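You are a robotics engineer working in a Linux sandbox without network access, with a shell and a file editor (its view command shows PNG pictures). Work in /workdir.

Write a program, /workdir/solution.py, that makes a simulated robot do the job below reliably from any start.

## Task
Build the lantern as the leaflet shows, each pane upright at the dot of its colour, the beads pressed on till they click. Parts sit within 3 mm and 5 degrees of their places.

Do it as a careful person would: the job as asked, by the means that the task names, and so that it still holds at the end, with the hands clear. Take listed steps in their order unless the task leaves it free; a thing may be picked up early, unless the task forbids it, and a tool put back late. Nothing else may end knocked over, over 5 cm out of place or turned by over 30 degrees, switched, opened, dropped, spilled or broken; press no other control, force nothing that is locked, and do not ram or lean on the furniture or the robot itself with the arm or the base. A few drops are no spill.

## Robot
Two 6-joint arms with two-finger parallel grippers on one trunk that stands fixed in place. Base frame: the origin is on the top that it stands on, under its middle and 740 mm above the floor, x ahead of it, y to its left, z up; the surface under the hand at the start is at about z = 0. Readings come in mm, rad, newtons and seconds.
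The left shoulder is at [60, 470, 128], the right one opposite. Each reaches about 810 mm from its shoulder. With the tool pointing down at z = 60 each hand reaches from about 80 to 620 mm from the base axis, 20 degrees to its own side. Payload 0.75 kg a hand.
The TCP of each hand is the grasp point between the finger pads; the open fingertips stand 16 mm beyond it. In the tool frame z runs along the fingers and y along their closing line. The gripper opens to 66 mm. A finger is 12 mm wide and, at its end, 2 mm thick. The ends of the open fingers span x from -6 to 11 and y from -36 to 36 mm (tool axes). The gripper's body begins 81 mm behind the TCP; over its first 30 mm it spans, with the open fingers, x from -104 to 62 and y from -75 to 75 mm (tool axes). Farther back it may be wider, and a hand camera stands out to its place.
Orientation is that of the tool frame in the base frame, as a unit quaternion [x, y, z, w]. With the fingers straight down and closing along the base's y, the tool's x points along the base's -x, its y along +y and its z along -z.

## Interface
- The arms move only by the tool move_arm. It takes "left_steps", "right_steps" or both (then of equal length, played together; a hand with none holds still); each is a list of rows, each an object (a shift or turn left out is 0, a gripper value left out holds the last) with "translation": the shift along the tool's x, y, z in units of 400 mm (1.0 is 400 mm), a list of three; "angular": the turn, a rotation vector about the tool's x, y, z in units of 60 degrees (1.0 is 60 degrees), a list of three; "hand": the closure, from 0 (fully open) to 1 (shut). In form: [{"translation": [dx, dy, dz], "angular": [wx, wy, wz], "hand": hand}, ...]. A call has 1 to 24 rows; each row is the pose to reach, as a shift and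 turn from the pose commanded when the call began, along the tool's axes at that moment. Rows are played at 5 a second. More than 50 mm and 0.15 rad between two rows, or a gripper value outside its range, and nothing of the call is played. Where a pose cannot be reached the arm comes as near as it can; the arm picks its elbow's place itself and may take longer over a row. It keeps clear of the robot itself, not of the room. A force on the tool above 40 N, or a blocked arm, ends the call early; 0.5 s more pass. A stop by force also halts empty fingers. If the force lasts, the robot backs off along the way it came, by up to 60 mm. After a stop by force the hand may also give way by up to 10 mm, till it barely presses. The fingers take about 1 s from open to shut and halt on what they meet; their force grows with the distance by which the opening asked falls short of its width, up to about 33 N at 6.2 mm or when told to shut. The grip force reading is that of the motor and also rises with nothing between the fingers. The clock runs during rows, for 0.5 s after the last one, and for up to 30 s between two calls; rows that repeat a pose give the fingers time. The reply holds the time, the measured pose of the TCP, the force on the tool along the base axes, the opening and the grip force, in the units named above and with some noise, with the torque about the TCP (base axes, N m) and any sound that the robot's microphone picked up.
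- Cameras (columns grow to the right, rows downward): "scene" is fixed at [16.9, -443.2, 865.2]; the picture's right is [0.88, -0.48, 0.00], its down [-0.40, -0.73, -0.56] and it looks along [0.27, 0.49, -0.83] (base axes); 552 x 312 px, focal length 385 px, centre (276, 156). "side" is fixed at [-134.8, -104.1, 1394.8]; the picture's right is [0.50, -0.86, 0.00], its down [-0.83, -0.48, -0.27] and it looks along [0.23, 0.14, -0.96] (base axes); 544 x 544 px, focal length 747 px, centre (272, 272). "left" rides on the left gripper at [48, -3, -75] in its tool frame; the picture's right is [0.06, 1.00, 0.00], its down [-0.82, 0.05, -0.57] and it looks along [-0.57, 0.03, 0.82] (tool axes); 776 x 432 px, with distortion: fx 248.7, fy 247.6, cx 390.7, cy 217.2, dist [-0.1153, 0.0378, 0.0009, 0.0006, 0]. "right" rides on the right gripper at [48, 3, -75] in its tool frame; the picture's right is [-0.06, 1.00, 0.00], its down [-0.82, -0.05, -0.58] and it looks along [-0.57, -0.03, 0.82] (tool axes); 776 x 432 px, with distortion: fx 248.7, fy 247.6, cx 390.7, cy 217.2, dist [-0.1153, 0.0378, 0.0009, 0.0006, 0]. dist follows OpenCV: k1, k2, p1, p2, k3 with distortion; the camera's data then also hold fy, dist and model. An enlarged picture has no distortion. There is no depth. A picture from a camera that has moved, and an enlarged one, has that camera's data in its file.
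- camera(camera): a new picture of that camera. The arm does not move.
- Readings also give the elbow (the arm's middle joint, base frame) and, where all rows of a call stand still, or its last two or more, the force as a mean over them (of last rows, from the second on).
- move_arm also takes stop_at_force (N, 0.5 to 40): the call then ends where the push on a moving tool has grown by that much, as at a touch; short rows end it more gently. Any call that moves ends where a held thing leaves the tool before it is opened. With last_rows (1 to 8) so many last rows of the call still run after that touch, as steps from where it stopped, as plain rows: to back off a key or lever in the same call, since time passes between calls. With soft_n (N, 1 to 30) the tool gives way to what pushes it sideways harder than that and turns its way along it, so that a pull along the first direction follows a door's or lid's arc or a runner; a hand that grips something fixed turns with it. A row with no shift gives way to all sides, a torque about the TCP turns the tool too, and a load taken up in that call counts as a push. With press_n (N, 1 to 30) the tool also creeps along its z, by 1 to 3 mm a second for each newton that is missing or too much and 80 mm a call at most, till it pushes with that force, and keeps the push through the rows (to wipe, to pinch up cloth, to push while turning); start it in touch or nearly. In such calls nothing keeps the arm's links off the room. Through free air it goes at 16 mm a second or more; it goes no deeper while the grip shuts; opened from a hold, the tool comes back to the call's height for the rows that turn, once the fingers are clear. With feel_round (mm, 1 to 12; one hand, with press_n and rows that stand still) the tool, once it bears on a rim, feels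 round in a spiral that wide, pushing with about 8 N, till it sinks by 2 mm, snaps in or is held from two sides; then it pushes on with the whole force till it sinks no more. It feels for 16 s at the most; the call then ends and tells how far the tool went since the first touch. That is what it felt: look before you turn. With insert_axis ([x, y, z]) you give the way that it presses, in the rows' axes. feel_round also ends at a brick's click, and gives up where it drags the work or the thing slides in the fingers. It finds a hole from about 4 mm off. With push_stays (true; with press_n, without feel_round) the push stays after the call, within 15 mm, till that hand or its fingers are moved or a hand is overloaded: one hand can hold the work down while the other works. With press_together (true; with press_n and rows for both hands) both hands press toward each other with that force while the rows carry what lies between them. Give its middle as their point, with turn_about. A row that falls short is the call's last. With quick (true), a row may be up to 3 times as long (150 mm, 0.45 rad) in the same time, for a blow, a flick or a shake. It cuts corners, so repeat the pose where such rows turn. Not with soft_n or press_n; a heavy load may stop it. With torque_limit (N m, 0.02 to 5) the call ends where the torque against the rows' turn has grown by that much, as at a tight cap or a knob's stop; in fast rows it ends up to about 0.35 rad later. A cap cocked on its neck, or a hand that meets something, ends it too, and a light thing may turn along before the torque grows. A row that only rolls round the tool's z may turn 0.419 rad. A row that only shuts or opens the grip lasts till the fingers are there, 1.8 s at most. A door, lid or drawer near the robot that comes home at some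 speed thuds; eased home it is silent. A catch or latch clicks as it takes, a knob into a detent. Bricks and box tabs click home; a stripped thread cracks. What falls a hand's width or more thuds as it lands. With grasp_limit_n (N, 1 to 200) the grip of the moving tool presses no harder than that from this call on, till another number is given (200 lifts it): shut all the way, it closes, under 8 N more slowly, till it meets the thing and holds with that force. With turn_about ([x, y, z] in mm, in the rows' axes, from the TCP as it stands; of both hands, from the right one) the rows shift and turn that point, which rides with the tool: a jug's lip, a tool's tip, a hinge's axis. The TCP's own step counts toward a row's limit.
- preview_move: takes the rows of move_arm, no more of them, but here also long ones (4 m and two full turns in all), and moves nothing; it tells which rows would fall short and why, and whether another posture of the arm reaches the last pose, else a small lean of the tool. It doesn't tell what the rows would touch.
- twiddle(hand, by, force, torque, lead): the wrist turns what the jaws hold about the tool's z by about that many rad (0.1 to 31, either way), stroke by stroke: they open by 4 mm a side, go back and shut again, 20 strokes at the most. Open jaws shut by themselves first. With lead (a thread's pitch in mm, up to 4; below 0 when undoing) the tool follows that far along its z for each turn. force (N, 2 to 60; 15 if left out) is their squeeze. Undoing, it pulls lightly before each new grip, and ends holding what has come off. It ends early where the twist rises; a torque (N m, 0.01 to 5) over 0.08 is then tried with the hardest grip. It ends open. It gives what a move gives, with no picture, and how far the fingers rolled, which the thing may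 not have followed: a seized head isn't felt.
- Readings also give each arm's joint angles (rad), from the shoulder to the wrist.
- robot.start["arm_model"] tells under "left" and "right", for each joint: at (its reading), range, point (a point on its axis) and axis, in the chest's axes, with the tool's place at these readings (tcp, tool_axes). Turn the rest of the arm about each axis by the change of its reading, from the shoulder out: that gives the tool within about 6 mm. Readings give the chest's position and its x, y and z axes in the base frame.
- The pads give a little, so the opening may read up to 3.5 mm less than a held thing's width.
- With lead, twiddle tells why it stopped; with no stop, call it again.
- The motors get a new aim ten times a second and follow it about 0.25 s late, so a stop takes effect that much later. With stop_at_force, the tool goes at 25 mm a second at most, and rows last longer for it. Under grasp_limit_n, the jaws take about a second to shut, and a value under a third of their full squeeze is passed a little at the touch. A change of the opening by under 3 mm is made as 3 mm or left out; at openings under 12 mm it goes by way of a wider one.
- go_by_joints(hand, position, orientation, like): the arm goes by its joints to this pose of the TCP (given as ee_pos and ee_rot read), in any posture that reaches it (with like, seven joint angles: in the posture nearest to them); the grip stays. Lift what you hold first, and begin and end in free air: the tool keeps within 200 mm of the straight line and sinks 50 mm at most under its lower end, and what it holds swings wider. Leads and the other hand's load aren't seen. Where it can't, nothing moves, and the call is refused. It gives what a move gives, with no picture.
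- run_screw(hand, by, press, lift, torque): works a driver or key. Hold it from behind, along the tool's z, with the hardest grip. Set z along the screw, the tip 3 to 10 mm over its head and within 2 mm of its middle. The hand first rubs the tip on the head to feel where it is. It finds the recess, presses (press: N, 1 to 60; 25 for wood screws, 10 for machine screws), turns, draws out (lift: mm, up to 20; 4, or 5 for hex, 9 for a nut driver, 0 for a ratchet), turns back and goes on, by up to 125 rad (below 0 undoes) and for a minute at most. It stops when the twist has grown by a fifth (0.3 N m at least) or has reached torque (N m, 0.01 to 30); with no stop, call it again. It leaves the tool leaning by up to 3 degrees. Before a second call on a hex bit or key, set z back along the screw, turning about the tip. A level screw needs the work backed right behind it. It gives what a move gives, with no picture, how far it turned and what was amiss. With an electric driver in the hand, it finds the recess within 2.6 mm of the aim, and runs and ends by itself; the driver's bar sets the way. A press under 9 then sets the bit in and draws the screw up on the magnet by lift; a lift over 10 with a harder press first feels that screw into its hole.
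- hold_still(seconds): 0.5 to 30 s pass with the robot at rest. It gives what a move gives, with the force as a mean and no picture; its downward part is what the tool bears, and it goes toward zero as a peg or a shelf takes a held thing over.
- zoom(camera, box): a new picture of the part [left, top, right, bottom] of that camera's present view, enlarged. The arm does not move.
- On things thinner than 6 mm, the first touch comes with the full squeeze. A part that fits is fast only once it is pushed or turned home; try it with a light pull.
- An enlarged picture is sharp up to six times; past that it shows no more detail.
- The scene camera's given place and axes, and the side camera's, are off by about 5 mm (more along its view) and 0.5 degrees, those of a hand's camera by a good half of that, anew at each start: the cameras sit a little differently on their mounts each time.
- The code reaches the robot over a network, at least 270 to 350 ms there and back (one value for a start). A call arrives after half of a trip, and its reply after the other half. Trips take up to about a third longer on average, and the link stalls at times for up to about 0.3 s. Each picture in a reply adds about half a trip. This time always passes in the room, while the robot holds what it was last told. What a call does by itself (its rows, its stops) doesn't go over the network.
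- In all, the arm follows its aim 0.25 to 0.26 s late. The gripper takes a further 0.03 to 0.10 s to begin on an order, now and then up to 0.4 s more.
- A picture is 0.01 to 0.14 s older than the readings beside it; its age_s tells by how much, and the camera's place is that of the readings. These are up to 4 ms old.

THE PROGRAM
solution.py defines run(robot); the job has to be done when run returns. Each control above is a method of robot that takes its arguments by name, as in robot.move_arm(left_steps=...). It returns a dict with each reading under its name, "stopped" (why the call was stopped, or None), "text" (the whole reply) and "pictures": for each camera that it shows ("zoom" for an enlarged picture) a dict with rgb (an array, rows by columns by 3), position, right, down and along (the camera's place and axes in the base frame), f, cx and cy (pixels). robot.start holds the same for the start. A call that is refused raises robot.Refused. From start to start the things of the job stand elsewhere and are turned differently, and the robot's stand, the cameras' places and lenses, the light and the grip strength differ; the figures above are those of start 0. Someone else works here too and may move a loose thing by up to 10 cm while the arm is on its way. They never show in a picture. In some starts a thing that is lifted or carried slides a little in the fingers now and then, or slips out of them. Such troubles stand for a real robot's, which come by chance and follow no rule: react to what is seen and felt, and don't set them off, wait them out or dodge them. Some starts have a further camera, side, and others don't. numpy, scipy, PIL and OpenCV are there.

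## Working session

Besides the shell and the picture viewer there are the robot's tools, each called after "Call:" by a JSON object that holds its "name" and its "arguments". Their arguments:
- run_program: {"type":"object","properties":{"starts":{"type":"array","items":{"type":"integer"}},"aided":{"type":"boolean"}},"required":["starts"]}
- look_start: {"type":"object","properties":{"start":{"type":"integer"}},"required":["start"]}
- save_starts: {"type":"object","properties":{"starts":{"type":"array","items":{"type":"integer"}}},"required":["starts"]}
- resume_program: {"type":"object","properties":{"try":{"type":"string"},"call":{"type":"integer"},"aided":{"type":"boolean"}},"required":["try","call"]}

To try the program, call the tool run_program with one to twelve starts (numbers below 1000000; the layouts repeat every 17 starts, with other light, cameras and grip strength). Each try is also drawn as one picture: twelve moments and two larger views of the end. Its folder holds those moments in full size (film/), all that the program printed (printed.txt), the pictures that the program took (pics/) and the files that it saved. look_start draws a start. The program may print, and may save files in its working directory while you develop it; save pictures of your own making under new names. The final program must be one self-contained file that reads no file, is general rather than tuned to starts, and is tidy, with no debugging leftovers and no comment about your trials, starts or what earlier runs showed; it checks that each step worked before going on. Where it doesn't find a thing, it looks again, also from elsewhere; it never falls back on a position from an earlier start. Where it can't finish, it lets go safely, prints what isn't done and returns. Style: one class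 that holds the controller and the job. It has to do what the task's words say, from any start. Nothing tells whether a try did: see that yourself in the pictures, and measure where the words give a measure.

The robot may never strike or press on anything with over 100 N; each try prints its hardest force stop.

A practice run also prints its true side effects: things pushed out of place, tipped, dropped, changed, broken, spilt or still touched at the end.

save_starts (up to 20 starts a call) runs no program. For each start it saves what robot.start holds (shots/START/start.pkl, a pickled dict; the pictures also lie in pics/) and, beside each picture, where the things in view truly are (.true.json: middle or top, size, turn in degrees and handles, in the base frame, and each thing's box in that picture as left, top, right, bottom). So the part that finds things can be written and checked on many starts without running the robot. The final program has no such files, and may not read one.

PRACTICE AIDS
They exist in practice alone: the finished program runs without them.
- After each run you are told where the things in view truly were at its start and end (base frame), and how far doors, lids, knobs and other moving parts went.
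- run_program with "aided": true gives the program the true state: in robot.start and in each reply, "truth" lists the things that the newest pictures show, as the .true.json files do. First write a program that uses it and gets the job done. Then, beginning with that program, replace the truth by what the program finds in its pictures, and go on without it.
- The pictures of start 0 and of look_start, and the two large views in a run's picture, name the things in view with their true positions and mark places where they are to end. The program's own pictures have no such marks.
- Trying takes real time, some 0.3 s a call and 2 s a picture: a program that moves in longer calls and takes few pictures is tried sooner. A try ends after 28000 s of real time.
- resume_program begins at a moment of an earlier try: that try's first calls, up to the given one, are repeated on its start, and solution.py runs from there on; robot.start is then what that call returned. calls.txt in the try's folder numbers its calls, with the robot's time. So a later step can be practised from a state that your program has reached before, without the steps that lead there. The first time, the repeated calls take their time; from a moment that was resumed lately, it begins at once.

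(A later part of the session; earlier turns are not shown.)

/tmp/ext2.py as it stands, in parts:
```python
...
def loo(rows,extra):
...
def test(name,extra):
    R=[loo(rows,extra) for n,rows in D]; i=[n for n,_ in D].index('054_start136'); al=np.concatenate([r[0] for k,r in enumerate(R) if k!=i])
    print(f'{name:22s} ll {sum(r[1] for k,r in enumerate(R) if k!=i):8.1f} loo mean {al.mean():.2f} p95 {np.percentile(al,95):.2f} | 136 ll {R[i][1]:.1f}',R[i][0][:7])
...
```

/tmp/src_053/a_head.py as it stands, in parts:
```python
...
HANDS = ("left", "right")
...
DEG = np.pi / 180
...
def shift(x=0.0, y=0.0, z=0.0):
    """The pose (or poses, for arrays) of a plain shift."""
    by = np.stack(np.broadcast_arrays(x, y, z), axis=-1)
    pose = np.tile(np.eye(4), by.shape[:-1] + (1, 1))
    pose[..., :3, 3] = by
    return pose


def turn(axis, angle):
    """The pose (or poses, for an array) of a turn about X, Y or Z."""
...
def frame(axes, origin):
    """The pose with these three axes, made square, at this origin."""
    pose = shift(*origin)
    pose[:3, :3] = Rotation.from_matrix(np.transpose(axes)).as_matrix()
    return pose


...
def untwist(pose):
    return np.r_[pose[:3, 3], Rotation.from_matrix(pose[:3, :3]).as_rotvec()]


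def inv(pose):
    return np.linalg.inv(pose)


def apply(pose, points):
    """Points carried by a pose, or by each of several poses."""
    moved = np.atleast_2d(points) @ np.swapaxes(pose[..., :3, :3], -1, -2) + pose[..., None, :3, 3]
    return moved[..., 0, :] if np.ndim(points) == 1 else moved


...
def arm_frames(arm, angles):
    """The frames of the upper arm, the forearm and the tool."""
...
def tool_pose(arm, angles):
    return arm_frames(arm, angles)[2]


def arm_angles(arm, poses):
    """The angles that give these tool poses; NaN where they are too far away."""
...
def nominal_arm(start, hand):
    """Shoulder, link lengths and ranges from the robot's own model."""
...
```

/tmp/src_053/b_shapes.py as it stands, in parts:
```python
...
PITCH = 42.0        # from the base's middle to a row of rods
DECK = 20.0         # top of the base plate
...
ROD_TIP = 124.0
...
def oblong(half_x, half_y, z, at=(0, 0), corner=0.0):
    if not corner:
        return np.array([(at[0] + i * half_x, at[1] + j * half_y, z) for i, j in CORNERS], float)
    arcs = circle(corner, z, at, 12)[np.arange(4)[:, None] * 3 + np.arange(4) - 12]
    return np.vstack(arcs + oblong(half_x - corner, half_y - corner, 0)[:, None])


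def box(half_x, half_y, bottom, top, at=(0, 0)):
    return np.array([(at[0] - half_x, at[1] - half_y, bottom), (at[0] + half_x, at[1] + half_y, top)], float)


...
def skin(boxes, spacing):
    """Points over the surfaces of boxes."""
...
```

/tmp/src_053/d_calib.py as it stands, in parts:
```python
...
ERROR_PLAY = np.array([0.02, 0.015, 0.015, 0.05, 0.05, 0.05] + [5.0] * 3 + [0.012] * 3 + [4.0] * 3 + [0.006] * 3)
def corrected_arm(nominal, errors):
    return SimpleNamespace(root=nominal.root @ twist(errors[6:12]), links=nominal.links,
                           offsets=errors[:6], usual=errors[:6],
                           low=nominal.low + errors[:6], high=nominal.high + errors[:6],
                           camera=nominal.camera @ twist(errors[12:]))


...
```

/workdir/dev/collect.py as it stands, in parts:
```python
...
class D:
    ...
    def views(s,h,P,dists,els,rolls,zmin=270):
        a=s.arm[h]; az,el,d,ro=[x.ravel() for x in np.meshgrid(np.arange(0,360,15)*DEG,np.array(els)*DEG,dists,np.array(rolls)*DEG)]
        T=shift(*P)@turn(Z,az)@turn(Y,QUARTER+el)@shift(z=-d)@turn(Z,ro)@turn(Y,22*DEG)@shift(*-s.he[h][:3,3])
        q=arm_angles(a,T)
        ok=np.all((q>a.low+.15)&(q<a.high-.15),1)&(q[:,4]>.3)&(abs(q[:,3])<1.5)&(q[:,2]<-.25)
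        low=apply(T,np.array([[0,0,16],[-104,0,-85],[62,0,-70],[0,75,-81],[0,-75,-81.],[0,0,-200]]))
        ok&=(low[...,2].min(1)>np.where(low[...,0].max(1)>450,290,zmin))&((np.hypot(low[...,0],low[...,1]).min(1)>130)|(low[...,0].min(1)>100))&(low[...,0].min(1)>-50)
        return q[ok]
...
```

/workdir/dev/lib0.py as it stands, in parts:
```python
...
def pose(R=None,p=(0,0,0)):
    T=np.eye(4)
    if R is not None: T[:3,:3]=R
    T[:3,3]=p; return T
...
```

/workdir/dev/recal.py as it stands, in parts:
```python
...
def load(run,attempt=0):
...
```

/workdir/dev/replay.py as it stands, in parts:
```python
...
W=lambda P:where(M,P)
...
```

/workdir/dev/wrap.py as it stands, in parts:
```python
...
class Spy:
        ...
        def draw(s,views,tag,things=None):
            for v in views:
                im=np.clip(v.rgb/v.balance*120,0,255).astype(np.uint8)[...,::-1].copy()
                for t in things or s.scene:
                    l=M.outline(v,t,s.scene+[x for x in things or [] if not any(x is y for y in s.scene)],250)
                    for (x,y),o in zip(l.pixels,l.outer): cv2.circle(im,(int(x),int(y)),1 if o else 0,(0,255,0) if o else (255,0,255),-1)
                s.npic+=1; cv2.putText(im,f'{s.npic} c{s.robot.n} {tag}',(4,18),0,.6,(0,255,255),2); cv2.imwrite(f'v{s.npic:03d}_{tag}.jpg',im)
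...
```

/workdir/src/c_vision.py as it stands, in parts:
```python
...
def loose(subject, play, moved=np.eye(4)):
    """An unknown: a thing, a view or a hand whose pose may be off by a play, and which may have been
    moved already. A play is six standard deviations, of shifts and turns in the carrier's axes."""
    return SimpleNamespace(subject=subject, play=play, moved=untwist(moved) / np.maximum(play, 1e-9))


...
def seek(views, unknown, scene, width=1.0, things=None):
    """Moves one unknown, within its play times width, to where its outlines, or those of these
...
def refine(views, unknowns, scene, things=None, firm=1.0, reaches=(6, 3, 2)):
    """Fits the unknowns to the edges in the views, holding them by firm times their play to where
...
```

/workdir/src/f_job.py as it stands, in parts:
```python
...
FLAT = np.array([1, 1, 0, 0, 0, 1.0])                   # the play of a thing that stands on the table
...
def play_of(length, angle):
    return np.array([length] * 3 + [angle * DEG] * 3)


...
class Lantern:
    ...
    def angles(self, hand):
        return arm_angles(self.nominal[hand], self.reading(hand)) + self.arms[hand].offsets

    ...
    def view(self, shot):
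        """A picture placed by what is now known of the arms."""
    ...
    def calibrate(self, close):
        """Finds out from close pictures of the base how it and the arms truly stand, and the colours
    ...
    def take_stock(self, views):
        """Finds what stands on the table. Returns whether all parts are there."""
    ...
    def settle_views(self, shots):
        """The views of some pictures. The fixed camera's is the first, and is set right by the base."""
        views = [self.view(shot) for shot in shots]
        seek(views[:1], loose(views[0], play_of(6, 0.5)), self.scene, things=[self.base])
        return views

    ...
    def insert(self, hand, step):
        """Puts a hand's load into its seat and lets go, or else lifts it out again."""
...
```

```bash
cd /workdir/dev; cat > /tmp/ext3.py <<'E'
import sys; sys.path.insert(0,'/tmp')
from ext2 import *
import itertools
rows=dict(D)['054_start136']
for k in range(1,8):
    for i,s in enumerate(rows): s.k=i<k
    o,ll,x=loo(rows,lambda s:s.Jb*0.2*s.k); print('base moved before',k,round(ll,1),o[:7],x[21:24]*(10,10,3.4))
for k in range(7):
    o,ll,x=loo([s for i,s in enumerate(rows) if i!=k],None); print('drop',k+1,round(ll,1),o[:6])
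print('typical',np.median([loo(r,None)[1] for n,r in D]))
for j in range(6):
  best=[]
  for sub in itertools.product((0,1),repeat=6):
    sub=(0,)+sub
    for i,s in enumerate(rows): s.k=sub[i] if i<7 else 0
    o,ll,x=loo(rows,lambda s:s.Jq[:,[j]]*deg*s.k); best.append((round(ll,1),sub,x[21].round(2),o[:7]))
  print('joint',j,*max(best,key=lambda b:b[0]))
for s in rows[:7]: print(np.degrees(s.a).round(),s.g,s.dir)
E
OMP_NUM_THREADS=1 python3 /tmp/ext3.py; grep -n "" ../runs/055_start136/calls.txt | sed -n 10,60p | cut -d: -f2 | tr '\n' ';'; head -30 ../runs/055_start136/log.txt | cut -c1-220
```

```text
base moved before 1 -393.8 [ 1.3   3.36  1.7   5.88  6.99  4.99 10.57] [ 0.03 -1.02 -0.23]
base moved before 2 -332.7 [1.51 2.39 2.85 7.88 6.74 5.36 9.51] [ 2.38  1.85 -0.11]
base moved before 3 -353.1 [2.41 2.66 2.38 8.41 5.85 4.97 9.73] [ 2.67  1.26 -0.1 ]
base moved before 4 -279.8 [2.12 1.56 6.26 5.21 5.27 3.79 9.15] [-6.51  1.55 -0.23]
base moved before 5 -393.1 [ 1.08  3.66  4.12  6.09 10.15 11.11 10.77] [1.14 0.45 0.05]
base moved before 6 -237.7 [1.   1.34 1.04 4.01 5.34 3.85 7.87] [-9.85 -0.17 -0.53]
base moved before 7 -389.6 [ 1.31  3.01  1.07  5.6   6.71  4.88 10.35] [-6.61  2.53 -0.19]
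drop 1 -375.7 [ 3.58  1.9   5.89  7.35  5.47 10.53]
drop 2 -308.6 [ 1.6   2.5   6.27  5.52  4.66 10.45]
drop 3 -375.6 [ 2.89  4.09  6.2   9.79 11.85 13.19]
drop 4 -219.7 [1.48 1.02 2.21 3.68 3.1  4.52]
drop 5 -251.0 [1.04 2.98 4.22 4.28 8.68 7.43]
drop 6 -284.9 [ 1.22  3.14  5.86  5.2  14.16  9.45]
drop 7 -190.8 [0.89 0.62 2.51 4.47 4.83 3.6 ]
typical -152.85295090001313
joint 0 -229.3 (0, 0, 0, 0, 1, 0, 1) -0.52 [0.72 2.09 1.34 3.66 3.71 2.3  7.59]
joint 1 -318.1 (0, 0, 0, 1, 0, 0, 0) -1.03 [1.43 2.16 0.92 5.6  5.31 4.23 8.54]
joint 2 -229.8 (0, 0, 0, 1, 0, 0, 0) -0.7 [0.93 0.82 2.   5.6  3.71 2.4  5.06]
joint 3 -272.4 (0, 0, 0, 1, 1, 0, 1) -0.62 [1.77 2.32 0.43 3.64 3.78 2.66 8.29]
joint 4 -221.8 (0, 0, 0, 0, 0, 0, 1) -1.06 [ 0.94  0.74  1.96  3.1   4.28  3.75 10.34]
joint 5 -308.3 (0, 0, 1, 1, 0, 1, 0) 0.85 [1.47 2.59 0.92 5.09 6.46 3.68 9.84]
[-68.  94. -82.  13.  81.  29.] [ 0.    4.24  4.87  0.08 -0.29 -0.02] [-1.  1. -1.  1. -1.  1.]
[-85.  58. -34.  33. 113.  62.] [ 0.    8.43  4.27  0.23 -0.06 -0.02] [-1. -1.  1.  1.  1.  1.]
[-49.  59. -30.   1.  85.  75.] [ 0.    8.39  4.45 -0.09 -0.39 -0.04] [ 1.  1.  1. -1. -1.  1.]
[-112.   95.  -81.   50.   98.   86.] [ 0.    3.87  4.57  0.42 -0.09 -0.02] [-1.  1. -1.  1.  1.  1.]
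[ -54.  114. -112.  -28.   26.  -59.] [ 0.    2.09  5.33 -0.1  -0.54  0.07] [ 1.  1. -1. -1. -1. -1.]
[ -8. 109. -99. -66.  69. -42.] [ 0.    2.26  4.92 -0.57 -0.21  0.07] [ 1. -1.  1. -1.  1.  1.]
[ -94.  124. -106.   27.   46.  108.] [ 0.    0.58  5.03  0.14 -0.55 -0.05] [-1.  1. -1.  1. -1.  1.]
10 21.4 s move_arm;11 21.8 s zoom;12 24.6 s move_arm;13 24.9 s zoom;14 28.2 s move_arm;15 32.0 s move_arm;16 32.4 s zoom;17 35.6 s move_arm;18 35.9 s zoom;19 38.8 s move_arm;20 39.1 s zoom;21 42.7 s move_arm;22 48.5 s move_arm;23 48.9 s zoom;24 49.4 s zoom;25 54.2 s move_arm;26 57.6 s move_arm;27 58.0 s zoom;28 61.0 s move_arm;29 61.4 s zoom;30 64.1 s move_arm;31 64.4 s zoom;32 68.3 s move_arm;33 68.6 s zoom;34 69.1 s zoom;35 72.2 s move_arm;36 78.0 s move_arm;37 80.6 s move_arm;38 81.0 s zoom;39 83.5 s move_arm;40 83.8 s zoom;41 89.8 s move_arm;42 94.4 s move_arm;43 94.7 s zoom;44 100.6 s move_arm;45 103.6 s move_arm;46 107.8 s move_arm;47 108.1 s zoom;48 108.6 s zoom;49 114.5 s move_arm;50 118.3 s move_arm;51 118.6 s zoom;52 122.4 s move_arm;53 122.7 s zoom;54 128.7 s move_arm;55 131.3 s move_arm;56 131.6 s zoom;57 134.8 s move_arm;58 135.2 s zoom;59 135.7 s zoom;60 140.9 s move_arm;[21 43s] find_base (318.3 44.4 0.0|0.0 0.0 67.2)
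[69 169s] calibrate True (314.9 51.3 0.0|0.0 0.0 66.8) {'green': 3, 'blue': 2, 'red': 0, 'yellow': 1} [0.38 0.81 0.81 0.27 1.27 0.25 0.17 0.22 0.37 0.34 0.26 0.25 0.36]
[69 169s] find leaflet 0.29@466,-5
[69 169s] find block 0.23@233,-189
[69 169s] find_panes green:0.43 blue:0.54 red:0.57 yellow:0.64
[69 169s] find roof 0.33@348,511
[69 169s] try_out 0.04 (325.3 210.5 12.0|9.0 89.7 -9.0)
[69 169s] find_fallen 0 
[69 169s] find post 0.48@160,94 0.53@338,206 0.43@262,277 0.26@80,225
[69 169s] find light 0.28@254,356
[69 169s] find bead 0.45@190,-42 0.43@135,3 0.42@120,-36 0.29@84,-162
[69 169s] take_stock True
[69 169s] CHECKPOINT survey real 117 cpu 14
[69 169s] choose light left at (253.9 356.3 0.0|0.0 0.0 0.0) tilt 0
[72 184s] locate light True gain 0.57 li97/171 (253.8 356.9 2.2|0.0 0.0 0.0)
[76 192s] close_on gap 36.0 force 18.2 (-2.0 0.0 21.2|46.2 173.2 -0.2)
[77 194s] CHECKPOINT took_light real 132 cpu 15
[85 214s] measure True part (-0.1 0.5 0.9|-0.4 -1.3 -0.0) base (-0.3 0.2 0.0|0.0 0.0 0.0) wr [ 1.9 -1.2  1.7] S70  ba74/596 li70/262 []
[85 214s] CHECKPOINT lined real 155 cpu 16
[89 223s] measure True part (0.2 -0.0 0.2|0.0 0.1 0.0) base (-0.0 1.3 0.0|0.0 0.0 0.1) wr [0.4 0.7 0.7] S46 0.25:46/1:51/5:57 ba77/380 li46/192 []
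[90 227s]    poise 1.7 (-2.5 0.8 8.1|0.2 0.3 0.1) F 2 -2 4
[91 230s]    poise 1.1 (-1.4 0.0 9.4|0.2 -0.0 0.1) F 1 -2 4
[92 232s]    poise 0.5 (-1.1 0.8 8.2|0.1 0.0 0.1) F 0 0 4
[93 234s]    sink 4.3 0 (-1.0 1.5 5.3|0.4 0.1 0.2) F 2 -3 4
[94 236s]    sink 1.4 0 (-0.7 1.6 3.8|0.4 0.2 0.1) F 1 -1 6
[95 237s]    sink 2.4 5 (-0.6 1.7 3.6|0.2 0.4 -0.2) F 1 0 8
[96 239s]    eased (-0.5 1.5 3.8|0.1 0.3 -0.2) F 0 1 0
[98 244s]    tipped [ 0.87 -0.5 ] (0.7 -0.6 3.5|0.2 -0.2 -0.2) F -6 10 1
[99 245s]    sink -0.5 0 (-0.9 0.5 3.3|0.4 -0.2 -0.2) F -4 5 6
[100 247s]    eased (-0.8 0.3 3.5|0.2 -0.2 -0.2) F -3 7 1
```

```bash
cd /workdir/dev; cat > /tmp/full.py <<'E'
import sys; sys.path.insert(0,'/workdir/dev')
from recal import *
run=sys.argv[1]; S=int(run.split('start')[1])
L,shots,close=load(run); L.calibrate(close); L.take_stock(L.settle_views(shots[:7]+[s for s in shots[7:] if not any(s is c for c in close)]))
T={tuple(t['centre']):t for c in ('scene','side','left','right') if os.path.exists(f:=f'/workdir/shots/{S}/pics/000_{c}.true.json') for t in json.load(open(f))['things']}
names={'base':'lantern base','light':'battery tea light','post':'grooved post','roof':'lantern roof','bead':'cap bead'}
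scene=[]; old=L.base.local
for t in L.scene:
    if t.kind in names:
        c=min((x for x in T.values() if x['name']==names[t.kind]),key=lambda x:np.hypot(*(t.local[:2,3]-x['centre'][:2])))
        if np.hypot(*(t.local[:2,3]-c['centre'][:2]))>20: continue
        yaw=np.degrees(untwist(t.local)[5]); yaw+=(c['yaw']-yaw+45)%90-45
        print(t.kind,W(t.local),c['centre'],yaw)
        t.local=shift(*c['centre'][:2])@turn(Z,yaw*DEG); scene.append(t)
G=L.base.local@inv(old); views=[]
for s in shots[1:]:
    v=L.view(s); v.pose=G@v.pose; v.robot=[]
    for pl in (play_of(6,1.5),play_of(3,.5)): seek([v],loose(v,pl),scene,things=scene)
    r=refine([v],[loose(v,play_of(12,6))],scene,scene); views.append(v)
for it in range(2):
    r=refine(views,[loose(v,play_of(12,6)) for v in views]+[loose(t,FLAT*play_of(.3,.3)) for t in scene],scene,scene,reaches=(3,2))
print(W(L.base.local))
pickle.dump((L.nominal,[(s.camera,s.angles[s.camera],v.pose) for s,v in zip(shots[1:],views)]),open(f'/tmp/full_{run}.pkl','wb'))
ims=[]
for s,v in zip(shots[1:],views):
    if s.camera=='left':
        im=cv2.resize(draw(v,scene),(620,348),interpolation=cv2.INTER_AREA); ims.append(im)
        nom=L.nominal['left']; print(np.degrees(s.angles['left']).round(),np.degrees(arm_angles(nom,v.pose@inv(nom.camera))-s.angles['left']))
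ims+=[0*im]*(-len(ims)%3)
cv2.imwrite('/tmp/full.png',np.vstack([np.hstack(ims[i:i+3]) for i in range(0,len(ims),3)]))
E
OMP_NUM_THREADS=1 python3 /tmp/full.py 054_start136
```

```text
base (315.9 52.1 0.0|0.0 0.0 66.7) [320.0, 52.0, 62.0] 66.0
roof (350.8 511.9 0.0|0.0 0.0 35.9) [357.0, 515.0, 21.0] 36.0
post (159.8 95.1 0.0|0.0 0.0 109.5) [165.0, 96.0, 45.0] 105.0
post (339.5 206.9 0.0|0.0 0.0 55.7) [344.0, 208.0, 45.0] 55.00000000000001
post (262.0 279.1 0.0|0.0 0.0 66.5) [268.0, 280.0, 45.0] 59.0
post (78.4 229.5 0.0|0.0 0.0 83.3) [85.0, 229.0, 45.0] 84.0
light (253.0 357.7 0.0|0.0 0.0 0.0) [261.0, 356.0, 18.0] 12.0
bead (189.9 -41.4 0.0|0.0 0.0 0.0) [193.0, -39.0, 9.0] -4.0
bead (135.2 4.2 0.0|0.0 0.0 0.0) [140.0, 6.0, 9.0] 22.0
bead (120.8 -35.1 0.0|0.0 0.0 0.0) [124.0, -33.0, 9.0] -12.0
bead (83.5 -160.3 0.0|0.0 0.0 0.0) [86.0, -159.0, 9.0] -15.0
(319.8 52.0 0.0|0.0 0.0 66.2)
[ 11.  90. -63. -17. 113. -70.] [-1.28 -2.96  4.25 -2.73  4.1  -4.06]
[-43.  99. -70. -18. 120. -51.] [ 5.02 -2.21  3.57 -4.87  5.64  0.8 ]
[-47.  89. -57. -11.  96. -93.] [ 4.32 -2.46  4.28 -5.66  5.77 -0.07]
[ -33.   81.  -69.  -31.   87. -105.] [ 3.32 -2.19  3.76 -4.66  5.69 -1.16]
[ -33.   81.  -69.  -31.   87. -105.] [ 3.31 -2.24  3.83 -4.62  5.69 -1.19]
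[-68.  94. -82.  13.  81.  29.] [ 4.83  0.07  1.31 -5.85  3.87  1.76]
[-85.  58. -34.  33. 113.  62.] [ 3.41 -0.15  2.35 -4.37  4.13  0.8 ]
[-49.  59. -30.   1.  85.  75.] [ 3.59 -2.37  5.2  -5.68  6.26 -0.02]
[-112.   95.  -81.   50.   98.   86.] [ 4.46  1.74  0.61 -5.04  2.44  1.39]
[-112.   95.  -81.   50.   98.   86.] [ 4.41  1.87  0.55 -5.03  2.45  1.44]
[ -54.  114. -112.  -28.   26.  -59.] [  5.03   0.24   0.37 -10.79   5.25   5.12]
[ -8. 109. -99. -66.  69. -42.] [ 3.66 -1.85  1.7  -4.74  5.24 -1.12]
[ -94.  124. -106.   27.   46.  108.] [  9.63   1.08   0.97 -14.48   1.96   8.77]
```

```bash
cd /workdir/dev; cat > /tmp/full2.py <<'E'
import sys; sys.path.insert(0,'/workdir/dev')
from replay import *
nom,S=pickle.load(open(f'/tmp/full_{sys.argv[1]}.pkl','rb'))
pts=skin([box(120,80,300,500)],999)
for h in HANDS:
  for wide in (1,10):
    s=[(a,p) for c,a,p in S if c==h]
    def res(x):
        arm=corrected_arm(nom[h],x*ERROR_PLAY*wide)
        return np.array([(apply(inv(p)@tool_pose(arm,a+arm.offsets)@arm.camera,pts)-pts)*(1,1,.4) for a,p in s])
    x=least_squares(lambda x:np.r_[res(x).ravel()/.5,x],np.zeros(18)).x; e=x*ERROR_PLAY*wide
    print(h,np.degrees(e[:6]),e[6:9],np.degrees(e[9:12]),e[12:15],np.degrees(e[15:])); print('   ',np.sqrt((res(x)**2).sum(2).mean(1)))
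  arm=corrected_arm(nom[h],e)
  for a,p in s:
    d=untwist(inv(tool_pose(arm,a+arm.offsets)@arm.camera)@p); print('      ',np.degrees(a).round(),d[:3],np.degrees(d[3:]),np.degrees(arm_angles(arm,p@inv(arm.camera))-a-arm.offsets))
E
OMP_NUM_THREADS=1 python3 /tmp/full2.py 054_start136
```

```text
left [ 0.74  0.17  0.29 -3.66  3.25 -1.78] [10.87  4.17  3.41] [-0.28  0.88  0.27] [-0.18 -1.05 -3.38] [-0.15 -0.17 -0.15]
    [4.04 1.18 0.81 1.13 1.42 1.2  1.3  0.86 1.81 2.   3.49 2.39 3.12]
left [ 0.74  0.17  0.29 -3.66  3.25 -1.78] [10.88  4.18  3.41] [-0.28  0.88  0.27] [-0.17 -1.06 -3.38] [-0.15 -0.17 -0.15]
    [4.04 1.18 0.81 1.13 1.42 1.2  1.3  0.86 1.81 2.   3.49 2.39 3.12]
       [ 11.  90. -63. -17. 113. -70.] [-1.38 -9.82 -2.94] [-0.93  0.29  0.26] [-2.59  0.32 -0.04  1.22 -0.35 -1.97]
       [-43.  99. -70. -18. 120. -51.] [-2.22  1.92 -0.6 ] [ 0.19  0.2  -0.06] [-0.02 -0.63  0.79 -0.15  0.35 -0.31]
       [-47.  89. -57. -11.  96. -93.] [-2.61  0.28  0.09] [0.   0.35 0.12] [ 0.13 -0.71  0.99 -0.12  0.66 -0.07]
       [ -33.   81.  -69.  -31.   87. -105.] [-0.47  1.3  -0.03] [ 0.03  0.05 -0.07] [ 0.24  0.   -0.01 -0.08  0.11  0.11]
       [ -33.   81.  -69.  -31.   87. -105.] [-0.78  1.23  0.06] [-0.01  0.04 -0.09] [ 0.23 -0.05  0.05 -0.03  0.11  0.08]
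       [-68.  94. -82.  13.  81.  29.] [-0.1   1.02  0.54] [ 0.22  0.15 -0.01] [-0.19 -0.26  0.29  0.25  0.22 -0.29]
       [-85.  58. -34.  33. 113.  62.] [1.58 1.65 1.1 ] [ 0.32 -0.1  -0.05] [-0.04 -0.88  1.26  0.33  0.61  0.3 ]
       [-49.  59. -30.   1.  85.  75.] [ 0.42  1.62 -0.81] [ 0.24 -0.01  0.22] [-0.17 -0.17  0.59  0.36  0.39  0.01]
       [-112.   95.  -81.   50.   98.   86.] [ 0.41 -0.67  1.75] [-0.13 -0.28 -0.13] [ 0.28 -0.13 -0.1  -0.25 -0.08  0.05]
       [-112.   95.  -81.   50.   98.   86.] [-0.14 -0.64  1.32] [-0.15 -0.24 -0.06] [ 0.22  0.   -0.16 -0.23 -0.06  0.09]
       [ -54.  114. -112.  -28.   26.  -59.] [ 2.54 -0.6  -1.95] [ 0.28 -0.61 -0.23] [-0.3   0.55 -0.87 -0.92 -0.88  0.94]
       [ -8. 109. -99. -66.  69. -42.] [ 2.24  1.1  -0.23] [-0.14 -0.16 -0.09] [ 0.34  0.34 -0.64 -0.21 -0.02  0.44]
       [ -94.  124. -106.   27.   46.  108.] [0.54 1.55 1.92] [0.07 0.31 0.18] [-0.9   0.02 -0.38  1.08 -0.35 -1.25]
right [-0.06 -0.33  0.16  0.04 -0.49  0.87] [-2.35 -0.11  1.23] [ 0.01 -0.14 -0.02] [ 0.37 -3.22 -1.07] [ 0.01 -0.13 -0.08]
    [1.3  0.44 0.85 0.47 0.5  0.21 0.34 0.32 0.49 0.75 0.36 0.44 0.7 ]
right [-0.06 -0.33  0.16  0.04 -0.49  0.87] [-2.35 -0.11  1.23] [ 0.01 -0.14 -0.02] [ 0.37 -3.23 -1.07] [ 0.01 -0.13 -0.08]
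    [1.3  0.44 0.85 0.47 0.5  0.21 0.34 0.33 0.49 0.76 0.36 0.44 0.7 ]
       [-11.  91. -64.  17. 113.  70.] [-0.85 -0.47  0.52] [-0.06 -0.05  0.18] [-0.01  0.28 -0.43 -0.06 -0.23  0.1 ]
       [ 36.  99. -71.  21. 120.  60.] [-0.62  0.48  0.23] [ 0.03  0.05 -0.06] [-0.2   0.04 -0.07  0.02  0.04 -0.27]
       [ 33.  91. -64.  23.  94.  97.] [ 0.98 -1.68 -0.5 ] [-0.18 -0.06 -0.11] [ 0.4  -0.34  0.54 -0.32  0.19  0.34]
       [ 44.  70. -55.  27.  84. 116.] [ 0.08 -0.2  -0.08] [-0.03  0.05 -0.07] [ 0.02 -0.06  0.11 -0.03  0.05 -0.04]
       [ 44.  70. -55.  27.  84. 116.] [-0.11 -1.15 -0.46] [-0.17  0.06 -0.06] [ 0.18 -0.17  0.39 -0.23  0.19  0.2 ]
       [ 70.  62. -36. -13.  97. -86.] [ 0.05 -0.59  0.07] [-0.07  0.01 -0.03] [-0.09  0.07 -0.16  0.1  -0.12 -0.07]
       [ 85.  90. -93. -63.  50. -16.] [ 0.36  0.15 -0.28] [ 0.03 -0.01  0.06] [ 0.06  0.04 -0.06 -0.01  0.07  0.1 ]
       [  60.  114. -102.   -5.   29.  119.] [-0.18  0.83  0.27] [0.13 0.03 0.06] [-0.28  0.1  -0.21  0.71 -0.24 -0.66]
       [  36.  124. -119.   73.   47.    9.] [-0.68  0.54  0.42] [0.12 0.12 0.02] [-0.3  -0.13 -0.11  0.51  0.3  -0.61]
       [  36.  124. -119.   73.   47.    9.] [-0.38  1.55  0.64] [0.17 0.01 0.16] [-0.72 -0.25 -0.01  0.65  0.76 -0.61]
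       [ 83.  91. -72.  10.  80. 169.] [0.56 0.32 0.14] [ 0.02 -0.06 -0.09] [-0.17  0.06 -0.1   0.19 -0.02 -0.23]
       [ 11.  98. -70.  49.  71.  89.] [ 0.    0.23 -0.28] [ 0.08  0.03 -0.06] [-0.09  0.01  0.    0.14  0.07 -0.14]
       [ 110.   92.  -60.  -24.   77. -131.] [ 0.8  -0.01 -0.68] [-0.05 -0.17 -0.01] [-0.18  0.14 -0.05  0.28 -0.06 -0.12]
```

View /tmp/full.png

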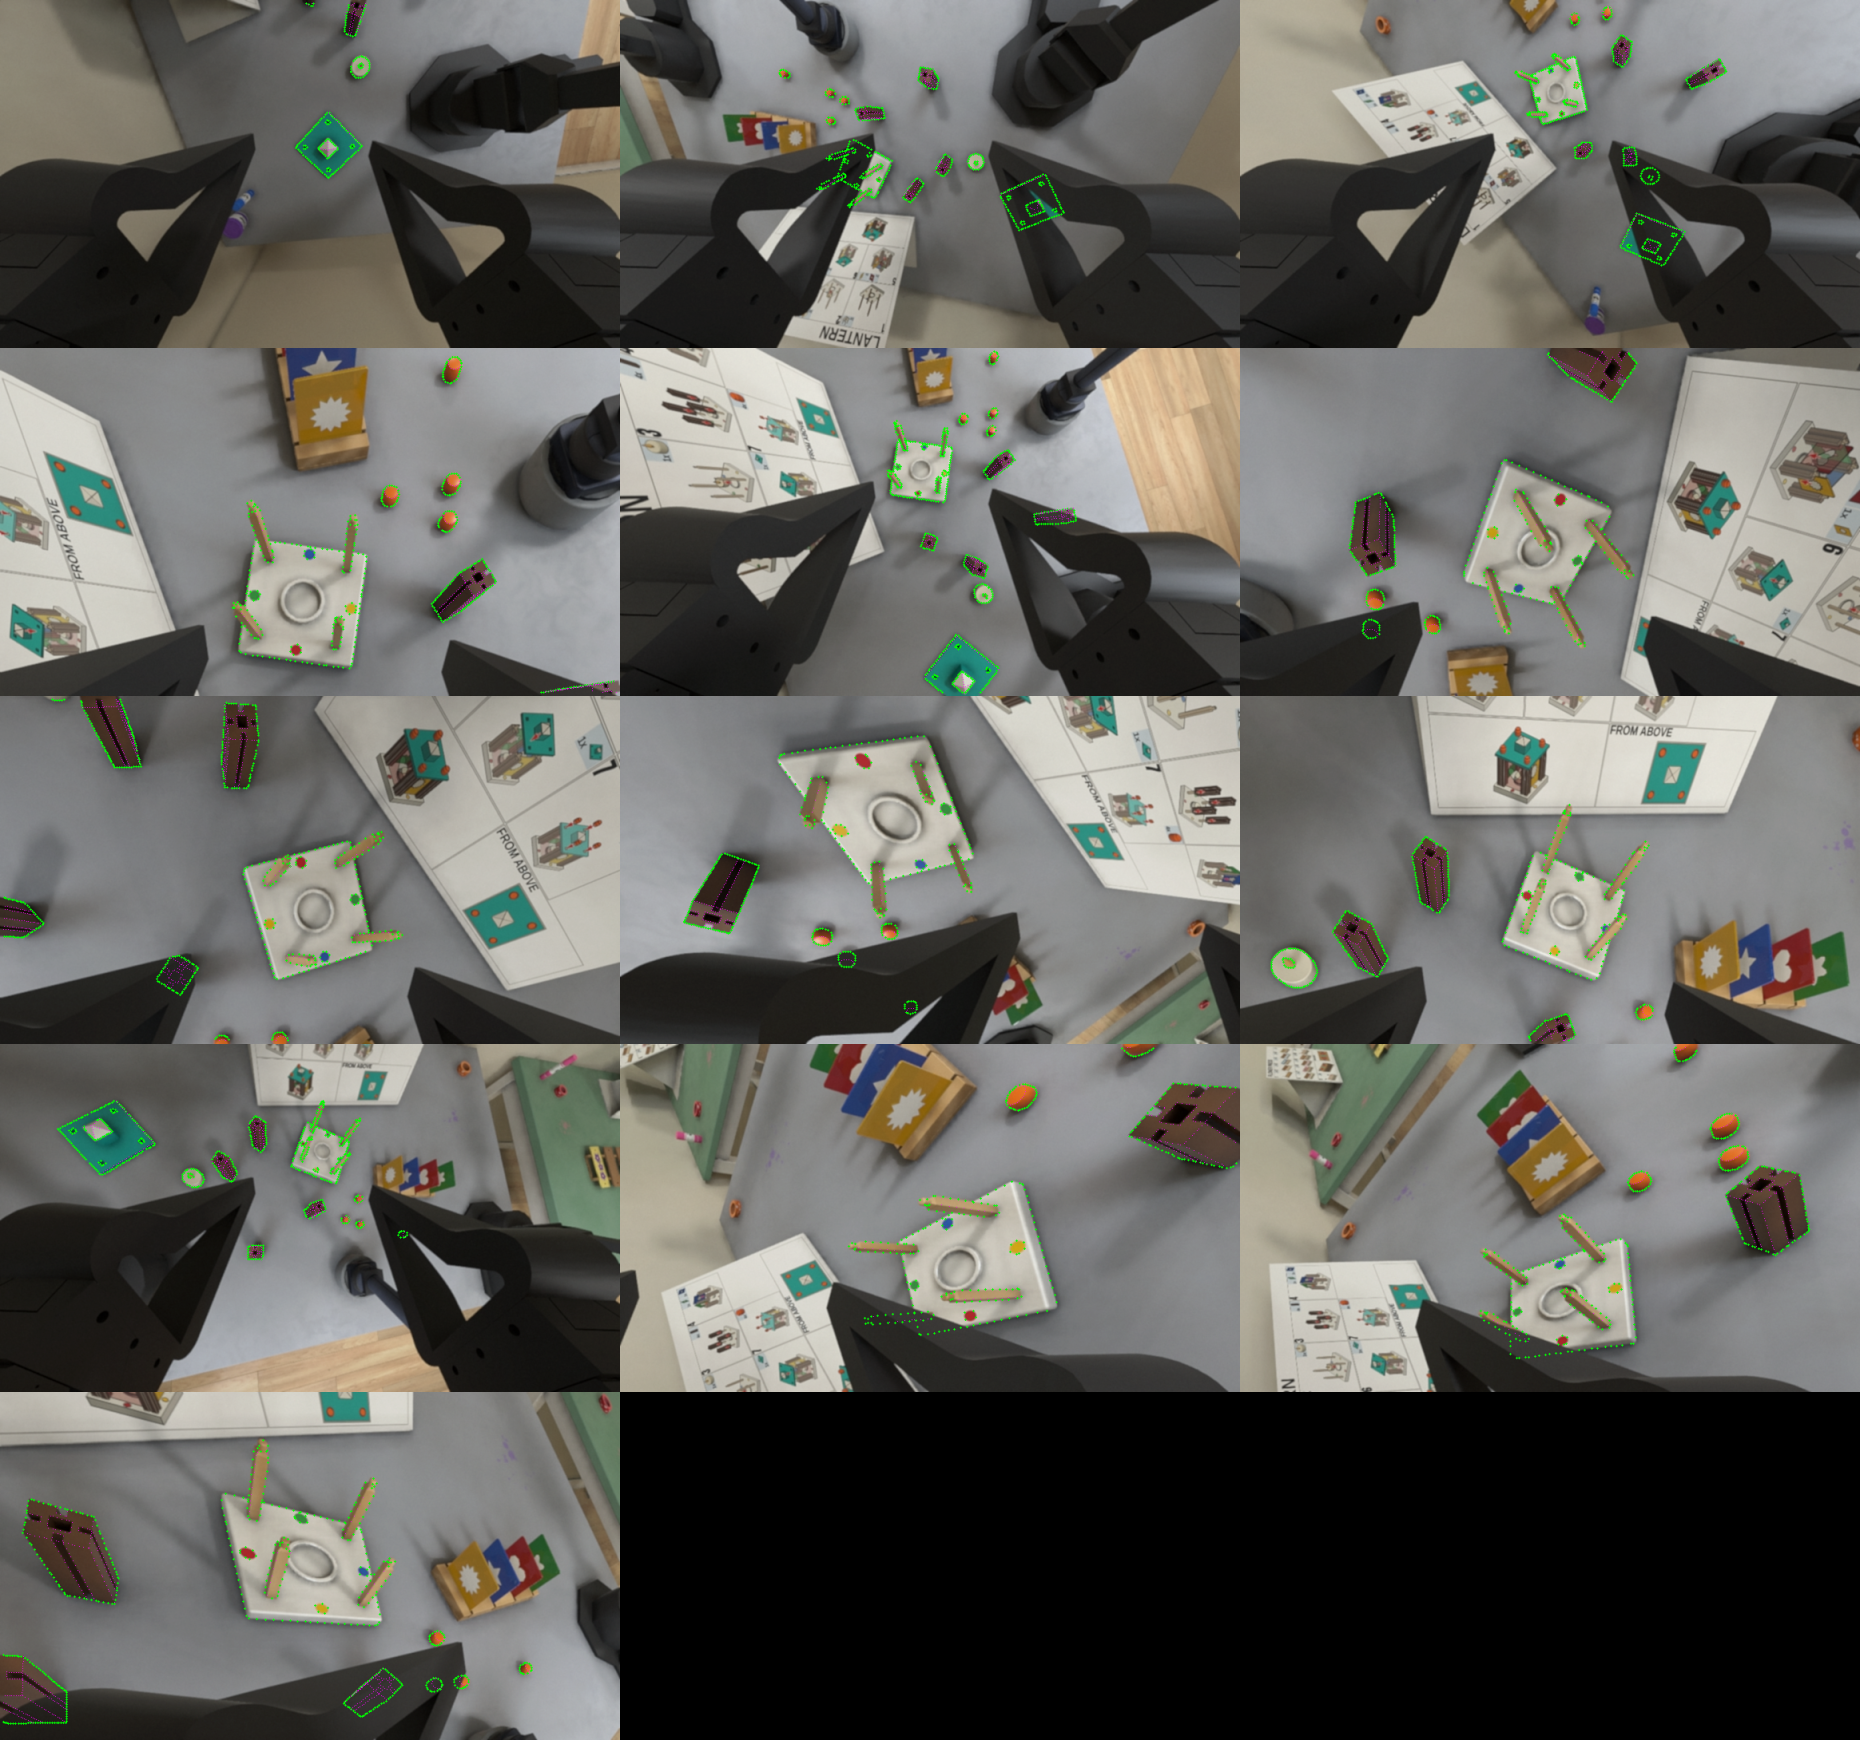

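```bash
cd /workdir/dev; cat > /tmp/am.py <<'E'
import sys; sys.path.insert(0,'/workdir/dev')
from replay import *
for S in (136,121):
  s=pickle.load(open(f'/workdir/shots/{S}/start.pkl','rb'))
  for h in HANDS[:1]:
    m=s['arm_model'][h]; arm=nominal_arm(s,h); chest=frame(s['chest axes'],s['chest position'])
    a=arm_angles(arm,chest@frame(m['tool_axes'],m['tcp'])); print(S,h,arm.links,np.degrees(a),np.degrees(m['at']),np.degrees(arm.low),np.degrees(arm.high))
    u,f,t=arm_frames(arm,a)
    for i in range(7):
        P=apply(chest,np.array(m['point'][i])); A=chest[:3,:3]@m['axis'][i]; F=inv(u if i<3 else f if i<6 else t)
        print('  ',i,apply(F,P),np.round(F[:3,:3]@A,4).tolist())
E
python3 /tmp/am.py
```

```text
136 left [305.92 299.98 199.76] [-55.28  43.82 -28.89   0.01 106.29 -54.89] [ 55.28  34.99   0.    40.05   0.03 106.34  54.84] [-175.01    8.81 -166.84 -174.96 -105.05 -175.05] [175.   182.81   9.16 175.04 125.95 174.96]
   0 [-33.23   0.   -34.63] [-0.6924, -0.0, -0.7215]
   1 [-0.  0.  0.] [-0.0001, 1.0, 0.0001]
   2 [-0.  0.  0.] [0.0, 0.0, 0.0]
   3 [ 0.07  0.04 -0.13] [-0.0001, 1.0, 0.0]
   4 [200.02   0.03  -0.05] [-1.0, -0.0001, -0.0005]
   5 [300.05   0.1   -0.02] [-0.0001, 1.0, -0.0005]
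   6 [ -0.03  -0.05 -95.03] [-0.0008, 0.0, -1.0]
121 left [305.92 300.07 199.73] [-31.74  89.33 -84.82   0.02  95.56 -31.56] [ 31.71 -10.53   0.    96.01   0.    95.61  31.5 ] [-175.03    8.8  -166.81 -174.98 -105.05 -175.06] [174.97 182.8    9.19 175.02 125.95 174.94]
   0 [-48.     0.    -0.56] [-0.9999, -0.0, -0.0117]
   1 [0. 0. 0.] [-0.0, 1.0, 0.0003]
   2 [0. 0. 0.] [0.0, 0.0, 0.0]
   3 [ 0.06  0.01 -0.01] [-0.0003, 1.0, 0.0]
   4 [200.13   0.12  -0.04] [-1.0, -0.0003, -0.0002]
   5 [300.12   0.14  -0.01] [-0.0003, 1.0, 0.0]
   6 [ -0.04   0.05 -95.02] [-0.0008, -0.0, -1.0]
```

```bash
cd /workdir/dev; cat > /tmp/ext4.py <<'E'
import sys; sys.path.insert(0,'/tmp')
from ext2 import *
for h in ('left','right'):
    E=np.array([[s.e for s in rows if s.h==h][0] for n,rows in D]); E[:,:6]/=deg; E[:,9:12]/=deg; E[:,15:]/=deg
    print(h,'std',E.std(0),'\n mean',E.mean(0))
    A=np.c_[E[:,3:6],np.ones(len(E))]; c=np.linalg.lstsq(A,E,rcond=None)[0]; print(c); print(' left over',(E-A@c).std(0))
    m=np.array([np.mean(loo(rows,None)[0][[s.h==h for s in rows]]) for n,rows in D]); o=np.argsort(m)
    print(np.c_[m[o],E[o,:6]][[0,1,2,3,-4,-3,-2,-1]])
E
OMP_NUM_THREADS=1 python3 /tmp/ext4.py
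```

```text
left std [0.43 0.3  0.42 1.9  1.54 2.42 0.72 1.52 1.07 0.2  0.37 0.15 1.58 1.69 3.03 0.18 0.19 0.13] 
 mean [ 0.06 -0.07 -0.07 -0.26  0.14  0.32  0.02  0.74  1.95  0.12 -0.02  0.02 -0.25 -0.21 -0.71 -0.05 -0.04 -0.02]
[[-0.2  -0.05 -0.03  1.   -0.   -0.   -0.23 -0.5   0.    0.03 -0.04 -0.07 -0.17 -0.14 -0.13  0.02  0.    0.  ]
 [ 0.1   0.04  0.19 -0.    1.   -0.    0.22  0.11 -0.01  0.05  0.13  0.04 -0.05 -0.27 -0.08 -0.01 -0.05 -0.03]
 [-0.02  0.02  0.01 -0.   -0.    1.   -0.07 -0.04 -0.13 -0.04  0.03 -0.01 -0.29 -0.23  0.19 -0.02 -0.01  0.01]
 [-0.   -0.1  -0.11 -0.   -0.    0.   -0.05  0.61  1.99  0.13 -0.06 -0.   -0.2  -0.13 -0.8  -0.04 -0.03 -0.02]]
 left over [0.14 0.27 0.29 0.   0.   0.   0.48 1.19 1.02 0.14 0.28 0.05 1.42 1.52 2.97 0.17 0.17 0.12]
[[ 0.33  0.36 -0.02 -0.13 -0.85  0.62 -1.28]
 [ 0.36 -0.37  0.04 -0.21  1.62 -0.49  0.03]
 [ 0.4   0.46 -0.52  0.25 -0.74 -1.02 -1.96]
 [ 0.4  -0.63 -0.13 -0.37  2.44  0.01 -0.72]
 [ 1.08  0.84  0.14  0.33 -2.55  1.95  4.16]
 [ 1.22  0.36 -0.11  0.04 -1.99  1.1   2.5 ]
 [ 1.27  0.71  0.37  0.28 -2.53  1.83  3.95]
 [ 4.7   0.92  0.53  0.59 -3.51  3.05 -2.2 ]]
right std [0.41 0.31 0.32 1.76 1.21 1.87 0.72 1.52 1.17 0.18 0.25 0.15 1.81 2.01 3.56 0.15 0.13 0.09] 
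 mean [-0.04  0.1   0.02  0.16  0.17 -0.04 -0.02 -0.74  1.16 -0.18  0.14 -0.01 -0.06 -0.08  0.57  0.01 -0.02 -0.01]
[[-0.2  -0.02 -0.05  1.    0.   -0.    0.27 -0.47  0.15  0.07 -0.04 -0.07  0.13 -0.06  0.57 -0.04 -0.02 -0.01]
 [-0.1  -0.    0.08  0.    1.   -0.    0.17 -0.09 -0.1  -0.03  0.03 -0.04 -0.04  0.11 -0.5  -0.04 -0.03 -0.02]
 [-0.01  0.01 -0.02 -0.    0.    1.    0.12  0.1   0.13  0.01 -0.02 -0.    0.02 -0.15 -0.12 -0.02 -0.    0.01]
 [ 0.01  0.1   0.01 -0.    0.    0.   -0.09 -0.65  1.16 -0.19  0.14  0.   -0.07 -0.1   0.56  0.03 -0.01 -0.01]]
 left over [0.18 0.31 0.29 0.   0.   0.   0.51 1.22 1.12 0.13 0.23 0.06 1.8  1.99 3.33 0.12 0.12 0.08]
[[ 0.46 -0.55  0.03  0.13  2.32  0.38  2.65]
 [ 0.47  0.39  0.01  0.37 -2.38  1.59 -1.17]
 [ 0.53 -0.55 -0.34  0.26  1.37 -0.18 -0.95]
 [ 0.54  0.58  0.33 -0.01 -1.27 -0.97  1.2 ]
 [ 1.27 -0.53  0.81  0.04  1.64  0.96 -0.6 ]
 [ 1.3  -0.26  0.21 -0.01 -0.58  0.78  1.85]
 [ 1.32  0.31  0.02  0.19 -0.75 -3.27 -0.2 ]
 [ 1.38 -0.31 -0.28 -0.01  2.35 -0.02 -2.67]]
```

```bash
cd /workdir/dev; cat > /tmp/ext5.py <<'E'
import sys; sys.path.insert(0,'/tmp'); sys.path.insert(0,'/workdir/dev')
from ext2 import *
from replay import *
nom=pickle.load(open('/tmp/cals/054_start136.pkl','rb'))[0]
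for n,rows in D:
    for s in rows:
        arm=corrected_arm(nom[s.h],s.e); a=s.a+arm.offsets; T=tool_pose(arm,a); C=T@arm.camera
        def tr(v): return np.tile(-(C[:3,:3].T@v)*(1,1,.4),8)
        s.Jp=np.array([tr((tool_pose(arm,a+1e-4*u)-T)[:3,3]/1e-4) for u in np.eye(6)]).T
        s.Jw=np.array([tr((apply(tool_pose(arm,a+1e-4*u),(0,0,-200))-apply(T,(0,0,-200)))/1e-4) for u in np.eye(6)]).T
        F=arm_frames(arm,a); marks=apply(C@s.p,np.vstack([oblong(60, 60, DECK), oblong(PITCH, PITCH, ROD_TIP)]))
        def rot(ax,o): return (-(np.cross(ax,marks-o)@C[:3,:3])*(1,1,.4)).ravel()
        W0=F[1]@shift(300); W1=W0@turn(X,a[3]); W2=W1@turn(Y,a[4]); B=arm.root@turn(Z,a[0])
        s.links={k:(np.array([tr(P[:3,i]) for i in range(3)]).T,np.array([rot(P[:3,i],P[:3,3]) for i in range(3)]).T) for k,P in dict(bear=B,upper=F[0],fore=F[1],w0=W0,w1=W1,w2=W2).items()}
test('none',None)
for k in (0.3,1):
    test(f'pos wrist {k}',lambda s:s.Jp[:,3:5]*k*deg)
    test(f'pos arm {k}',lambda s:s.Jp[:,:3]*k*deg/3)
    for l in ('bear','upper','fore','w0','w1','w2'):
        test(f'{l} shift {k}',lambda s:s.links[l][0]*k*4)
        test(f'{l} turn {k}',lambda s:s.links[l][1]*k*deg/2)
pickle.dump(D,open('/tmp/ext.pkl','wb'))
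E
OMP_NUM_THREADS=1 python3 /tmp/ext5.py
```

```text
none                   ll  -3386.9 loo mean 0.76 p95 1.69 | 136 ll -388.5 [ 1.3   3.01  1.07  5.6   6.7   4.88 10.34]
pos wrist 0.3          ll  -3377.7 loo mean 0.78 p95 1.72 | 136 ll -391.1 [ 1.59  3.1   1.14  5.69  6.81  5.2  10.56]
pos arm 0.3            ll  -3333.9 loo mean 0.75 p95 1.68 | 136 ll -377.4 [ 1.15  3.02  1.13  5.57  7.21  5.81 10.6 ]
bear shift 0.3         ll  -3332.4 loo mean 0.75 p95 1.73 | 136 ll -361.7 [ 1.12  3.2   2.83  5.83  8.38  5.44 10.12]
bear turn 0.3          ll  -3365.0 loo mean 0.76 p95 1.73 | 136 ll -381.6 [ 1.13  3.05  1.54  6.5   6.78  4.34 10.26]
upper shift 0.3        ll  -3339.6 loo mean 0.75 p95 1.79 | 136 ll -379.4 [ 1.74  3.81  2.32  6.84  6.94  5.08 10.38]
upper turn 0.3         ll  -3377.8 loo mean 0.78 p95 1.77 | 136 ll -355.7 [ 1.9   2.96  1.91  5.34  6.98  6.56 10.57]
fore shift 0.3         ll  -3352.3 loo mean 0.78 p95 1.81 | 136 ll -364.5 [ 1.32  3.37  3.63  6.32  9.07  6.11 10.14]
fore turn 0.3          ll  -3366.3 loo mean 0.77 p95 1.66 | 136 ll -361.0 [ 2.    2.68  2.2   5.75  6.96  4.68 10.08]
w0 shift 0.3           ll  -3352.3 loo mean 0.78 p95 1.81 | 136 ll -364.5 [ 1.32  3.37  3.63  6.32  9.07  6.11 10.14]
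w0 turn 0.3            ll  -3356.1 loo mean 0.78 p95 1.74 | 136 ll -357.2 [ 1.26  2.73  1.76  5.56  7.25  5.67 10.02]
w1 shift 0.3           ll  -3379.1 loo mean 0.83 p95 1.87 | 136 ll -346.0 [ 1.76  3.12  4.7   5.82 10.24  6.56 10.25]
w1 turn 0.3            ll  -3367.7 loo mean 0.77 p95 1.65 | 136 ll -255.5 [2.22 2.1  1.21 4.04 5.05 2.33 8.23]
w2 shift 0.3           ll  -3403.6 loo mean 0.81 p95 1.76 | 136 ll -346.5 [0.98 3.01 2.5  5.34 6.89 5.06 9.74]
w2 turn 0.3            ll  -3361.1 loo mean 0.76 p95 1.62 | 136 ll -378.6 [ 1.04  2.88  1.38  5.45  6.76  4.82 10.34]
pos wrist 1            ll  -3456.1 loo mean 0.80 p95 1.77 | 136 ll -395.2 [ 1.73  3.14  1.16  5.72  6.75  5.41 10.75]
pos arm 1              ll  -3387.9 loo mean 0.80 p95 1.78 | 136 ll -371.2 [ 1.08  3.    1.02  5.57  7.64  6.64 10.83]
bear shift 1           ll  -3421.7 loo mean 0.76 p95 1.76 | 136 ll -363.2 [ 1.2   3.25  3.16  5.87  8.96  5.55 10.1 ]
bear turn 1            ll  -3409.9 loo mean 0.76 p95 1.74 | 136 ll -382.5 [ 1.09  3.07  1.77  6.85  6.82  4.34 10.26]
upper shift 1          ll  -3438.6 loo mean 0.76 p95 1.80 | 136 ll -383.3 [ 1.81  3.95  2.55  6.99  7.    5.18 10.39]
upper turn 1           ll  -3466.4 loo mean 0.79 p95 1.81 | 136 ll -350.7 [ 2.11  2.79  2.98  5.26  7.05  7.22 10.57]
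fore shift 1           ll  -3471.3 loo mean 0.81 p95 1.86 | 136 ll -368.8 [ 1.94  3.47  4.55  6.73  9.56  6.36 10.12]
fore turn 1            ll  -3416.5 loo mean 0.78 p95 1.69 | 136 ll -361.4 [ 2.24  2.66  2.45  5.77  6.99  4.69 10.07]
w0 shift 1             ll  -3471.3 loo mean 0.81 p95 1.86 | 136 ll -368.8 [ 1.94  3.47  4.55  6.73  9.56  6.36 10.12]
w0 turn 1              ll  -3428.3 loo mean 0.82 p95 1.79 | 136 ll -339.7 [2.87 2.5  3.31 5.61 7.1  5.1  9.71]
w1 shift 1             ll  -3506.6 loo mean 0.86 p95 2.05 | 136 ll -346.4 [ 2.19  3.1   5.48  6.02 12.32  7.   10.36]
w1 turn 1              ll  -3414.4 loo mean 0.78 p95 1.69 | 136 ll -249.6 [2.44 2.08 1.26 3.89 4.93 2.17 7.93]
w2 shift 1             ll  -3498.7 loo mean 0.84 p95 1.95 | 136 ll -336.3 [0.98 3.09 3.01 5.18 6.86 4.91 9.58]
w2 turn 1              ll  -3398.7 loo mean 0.77 p95 1.64 | 136 ll -375.4 [ 1.26  2.82  1.59  5.39  6.81  4.81 10.34]
```

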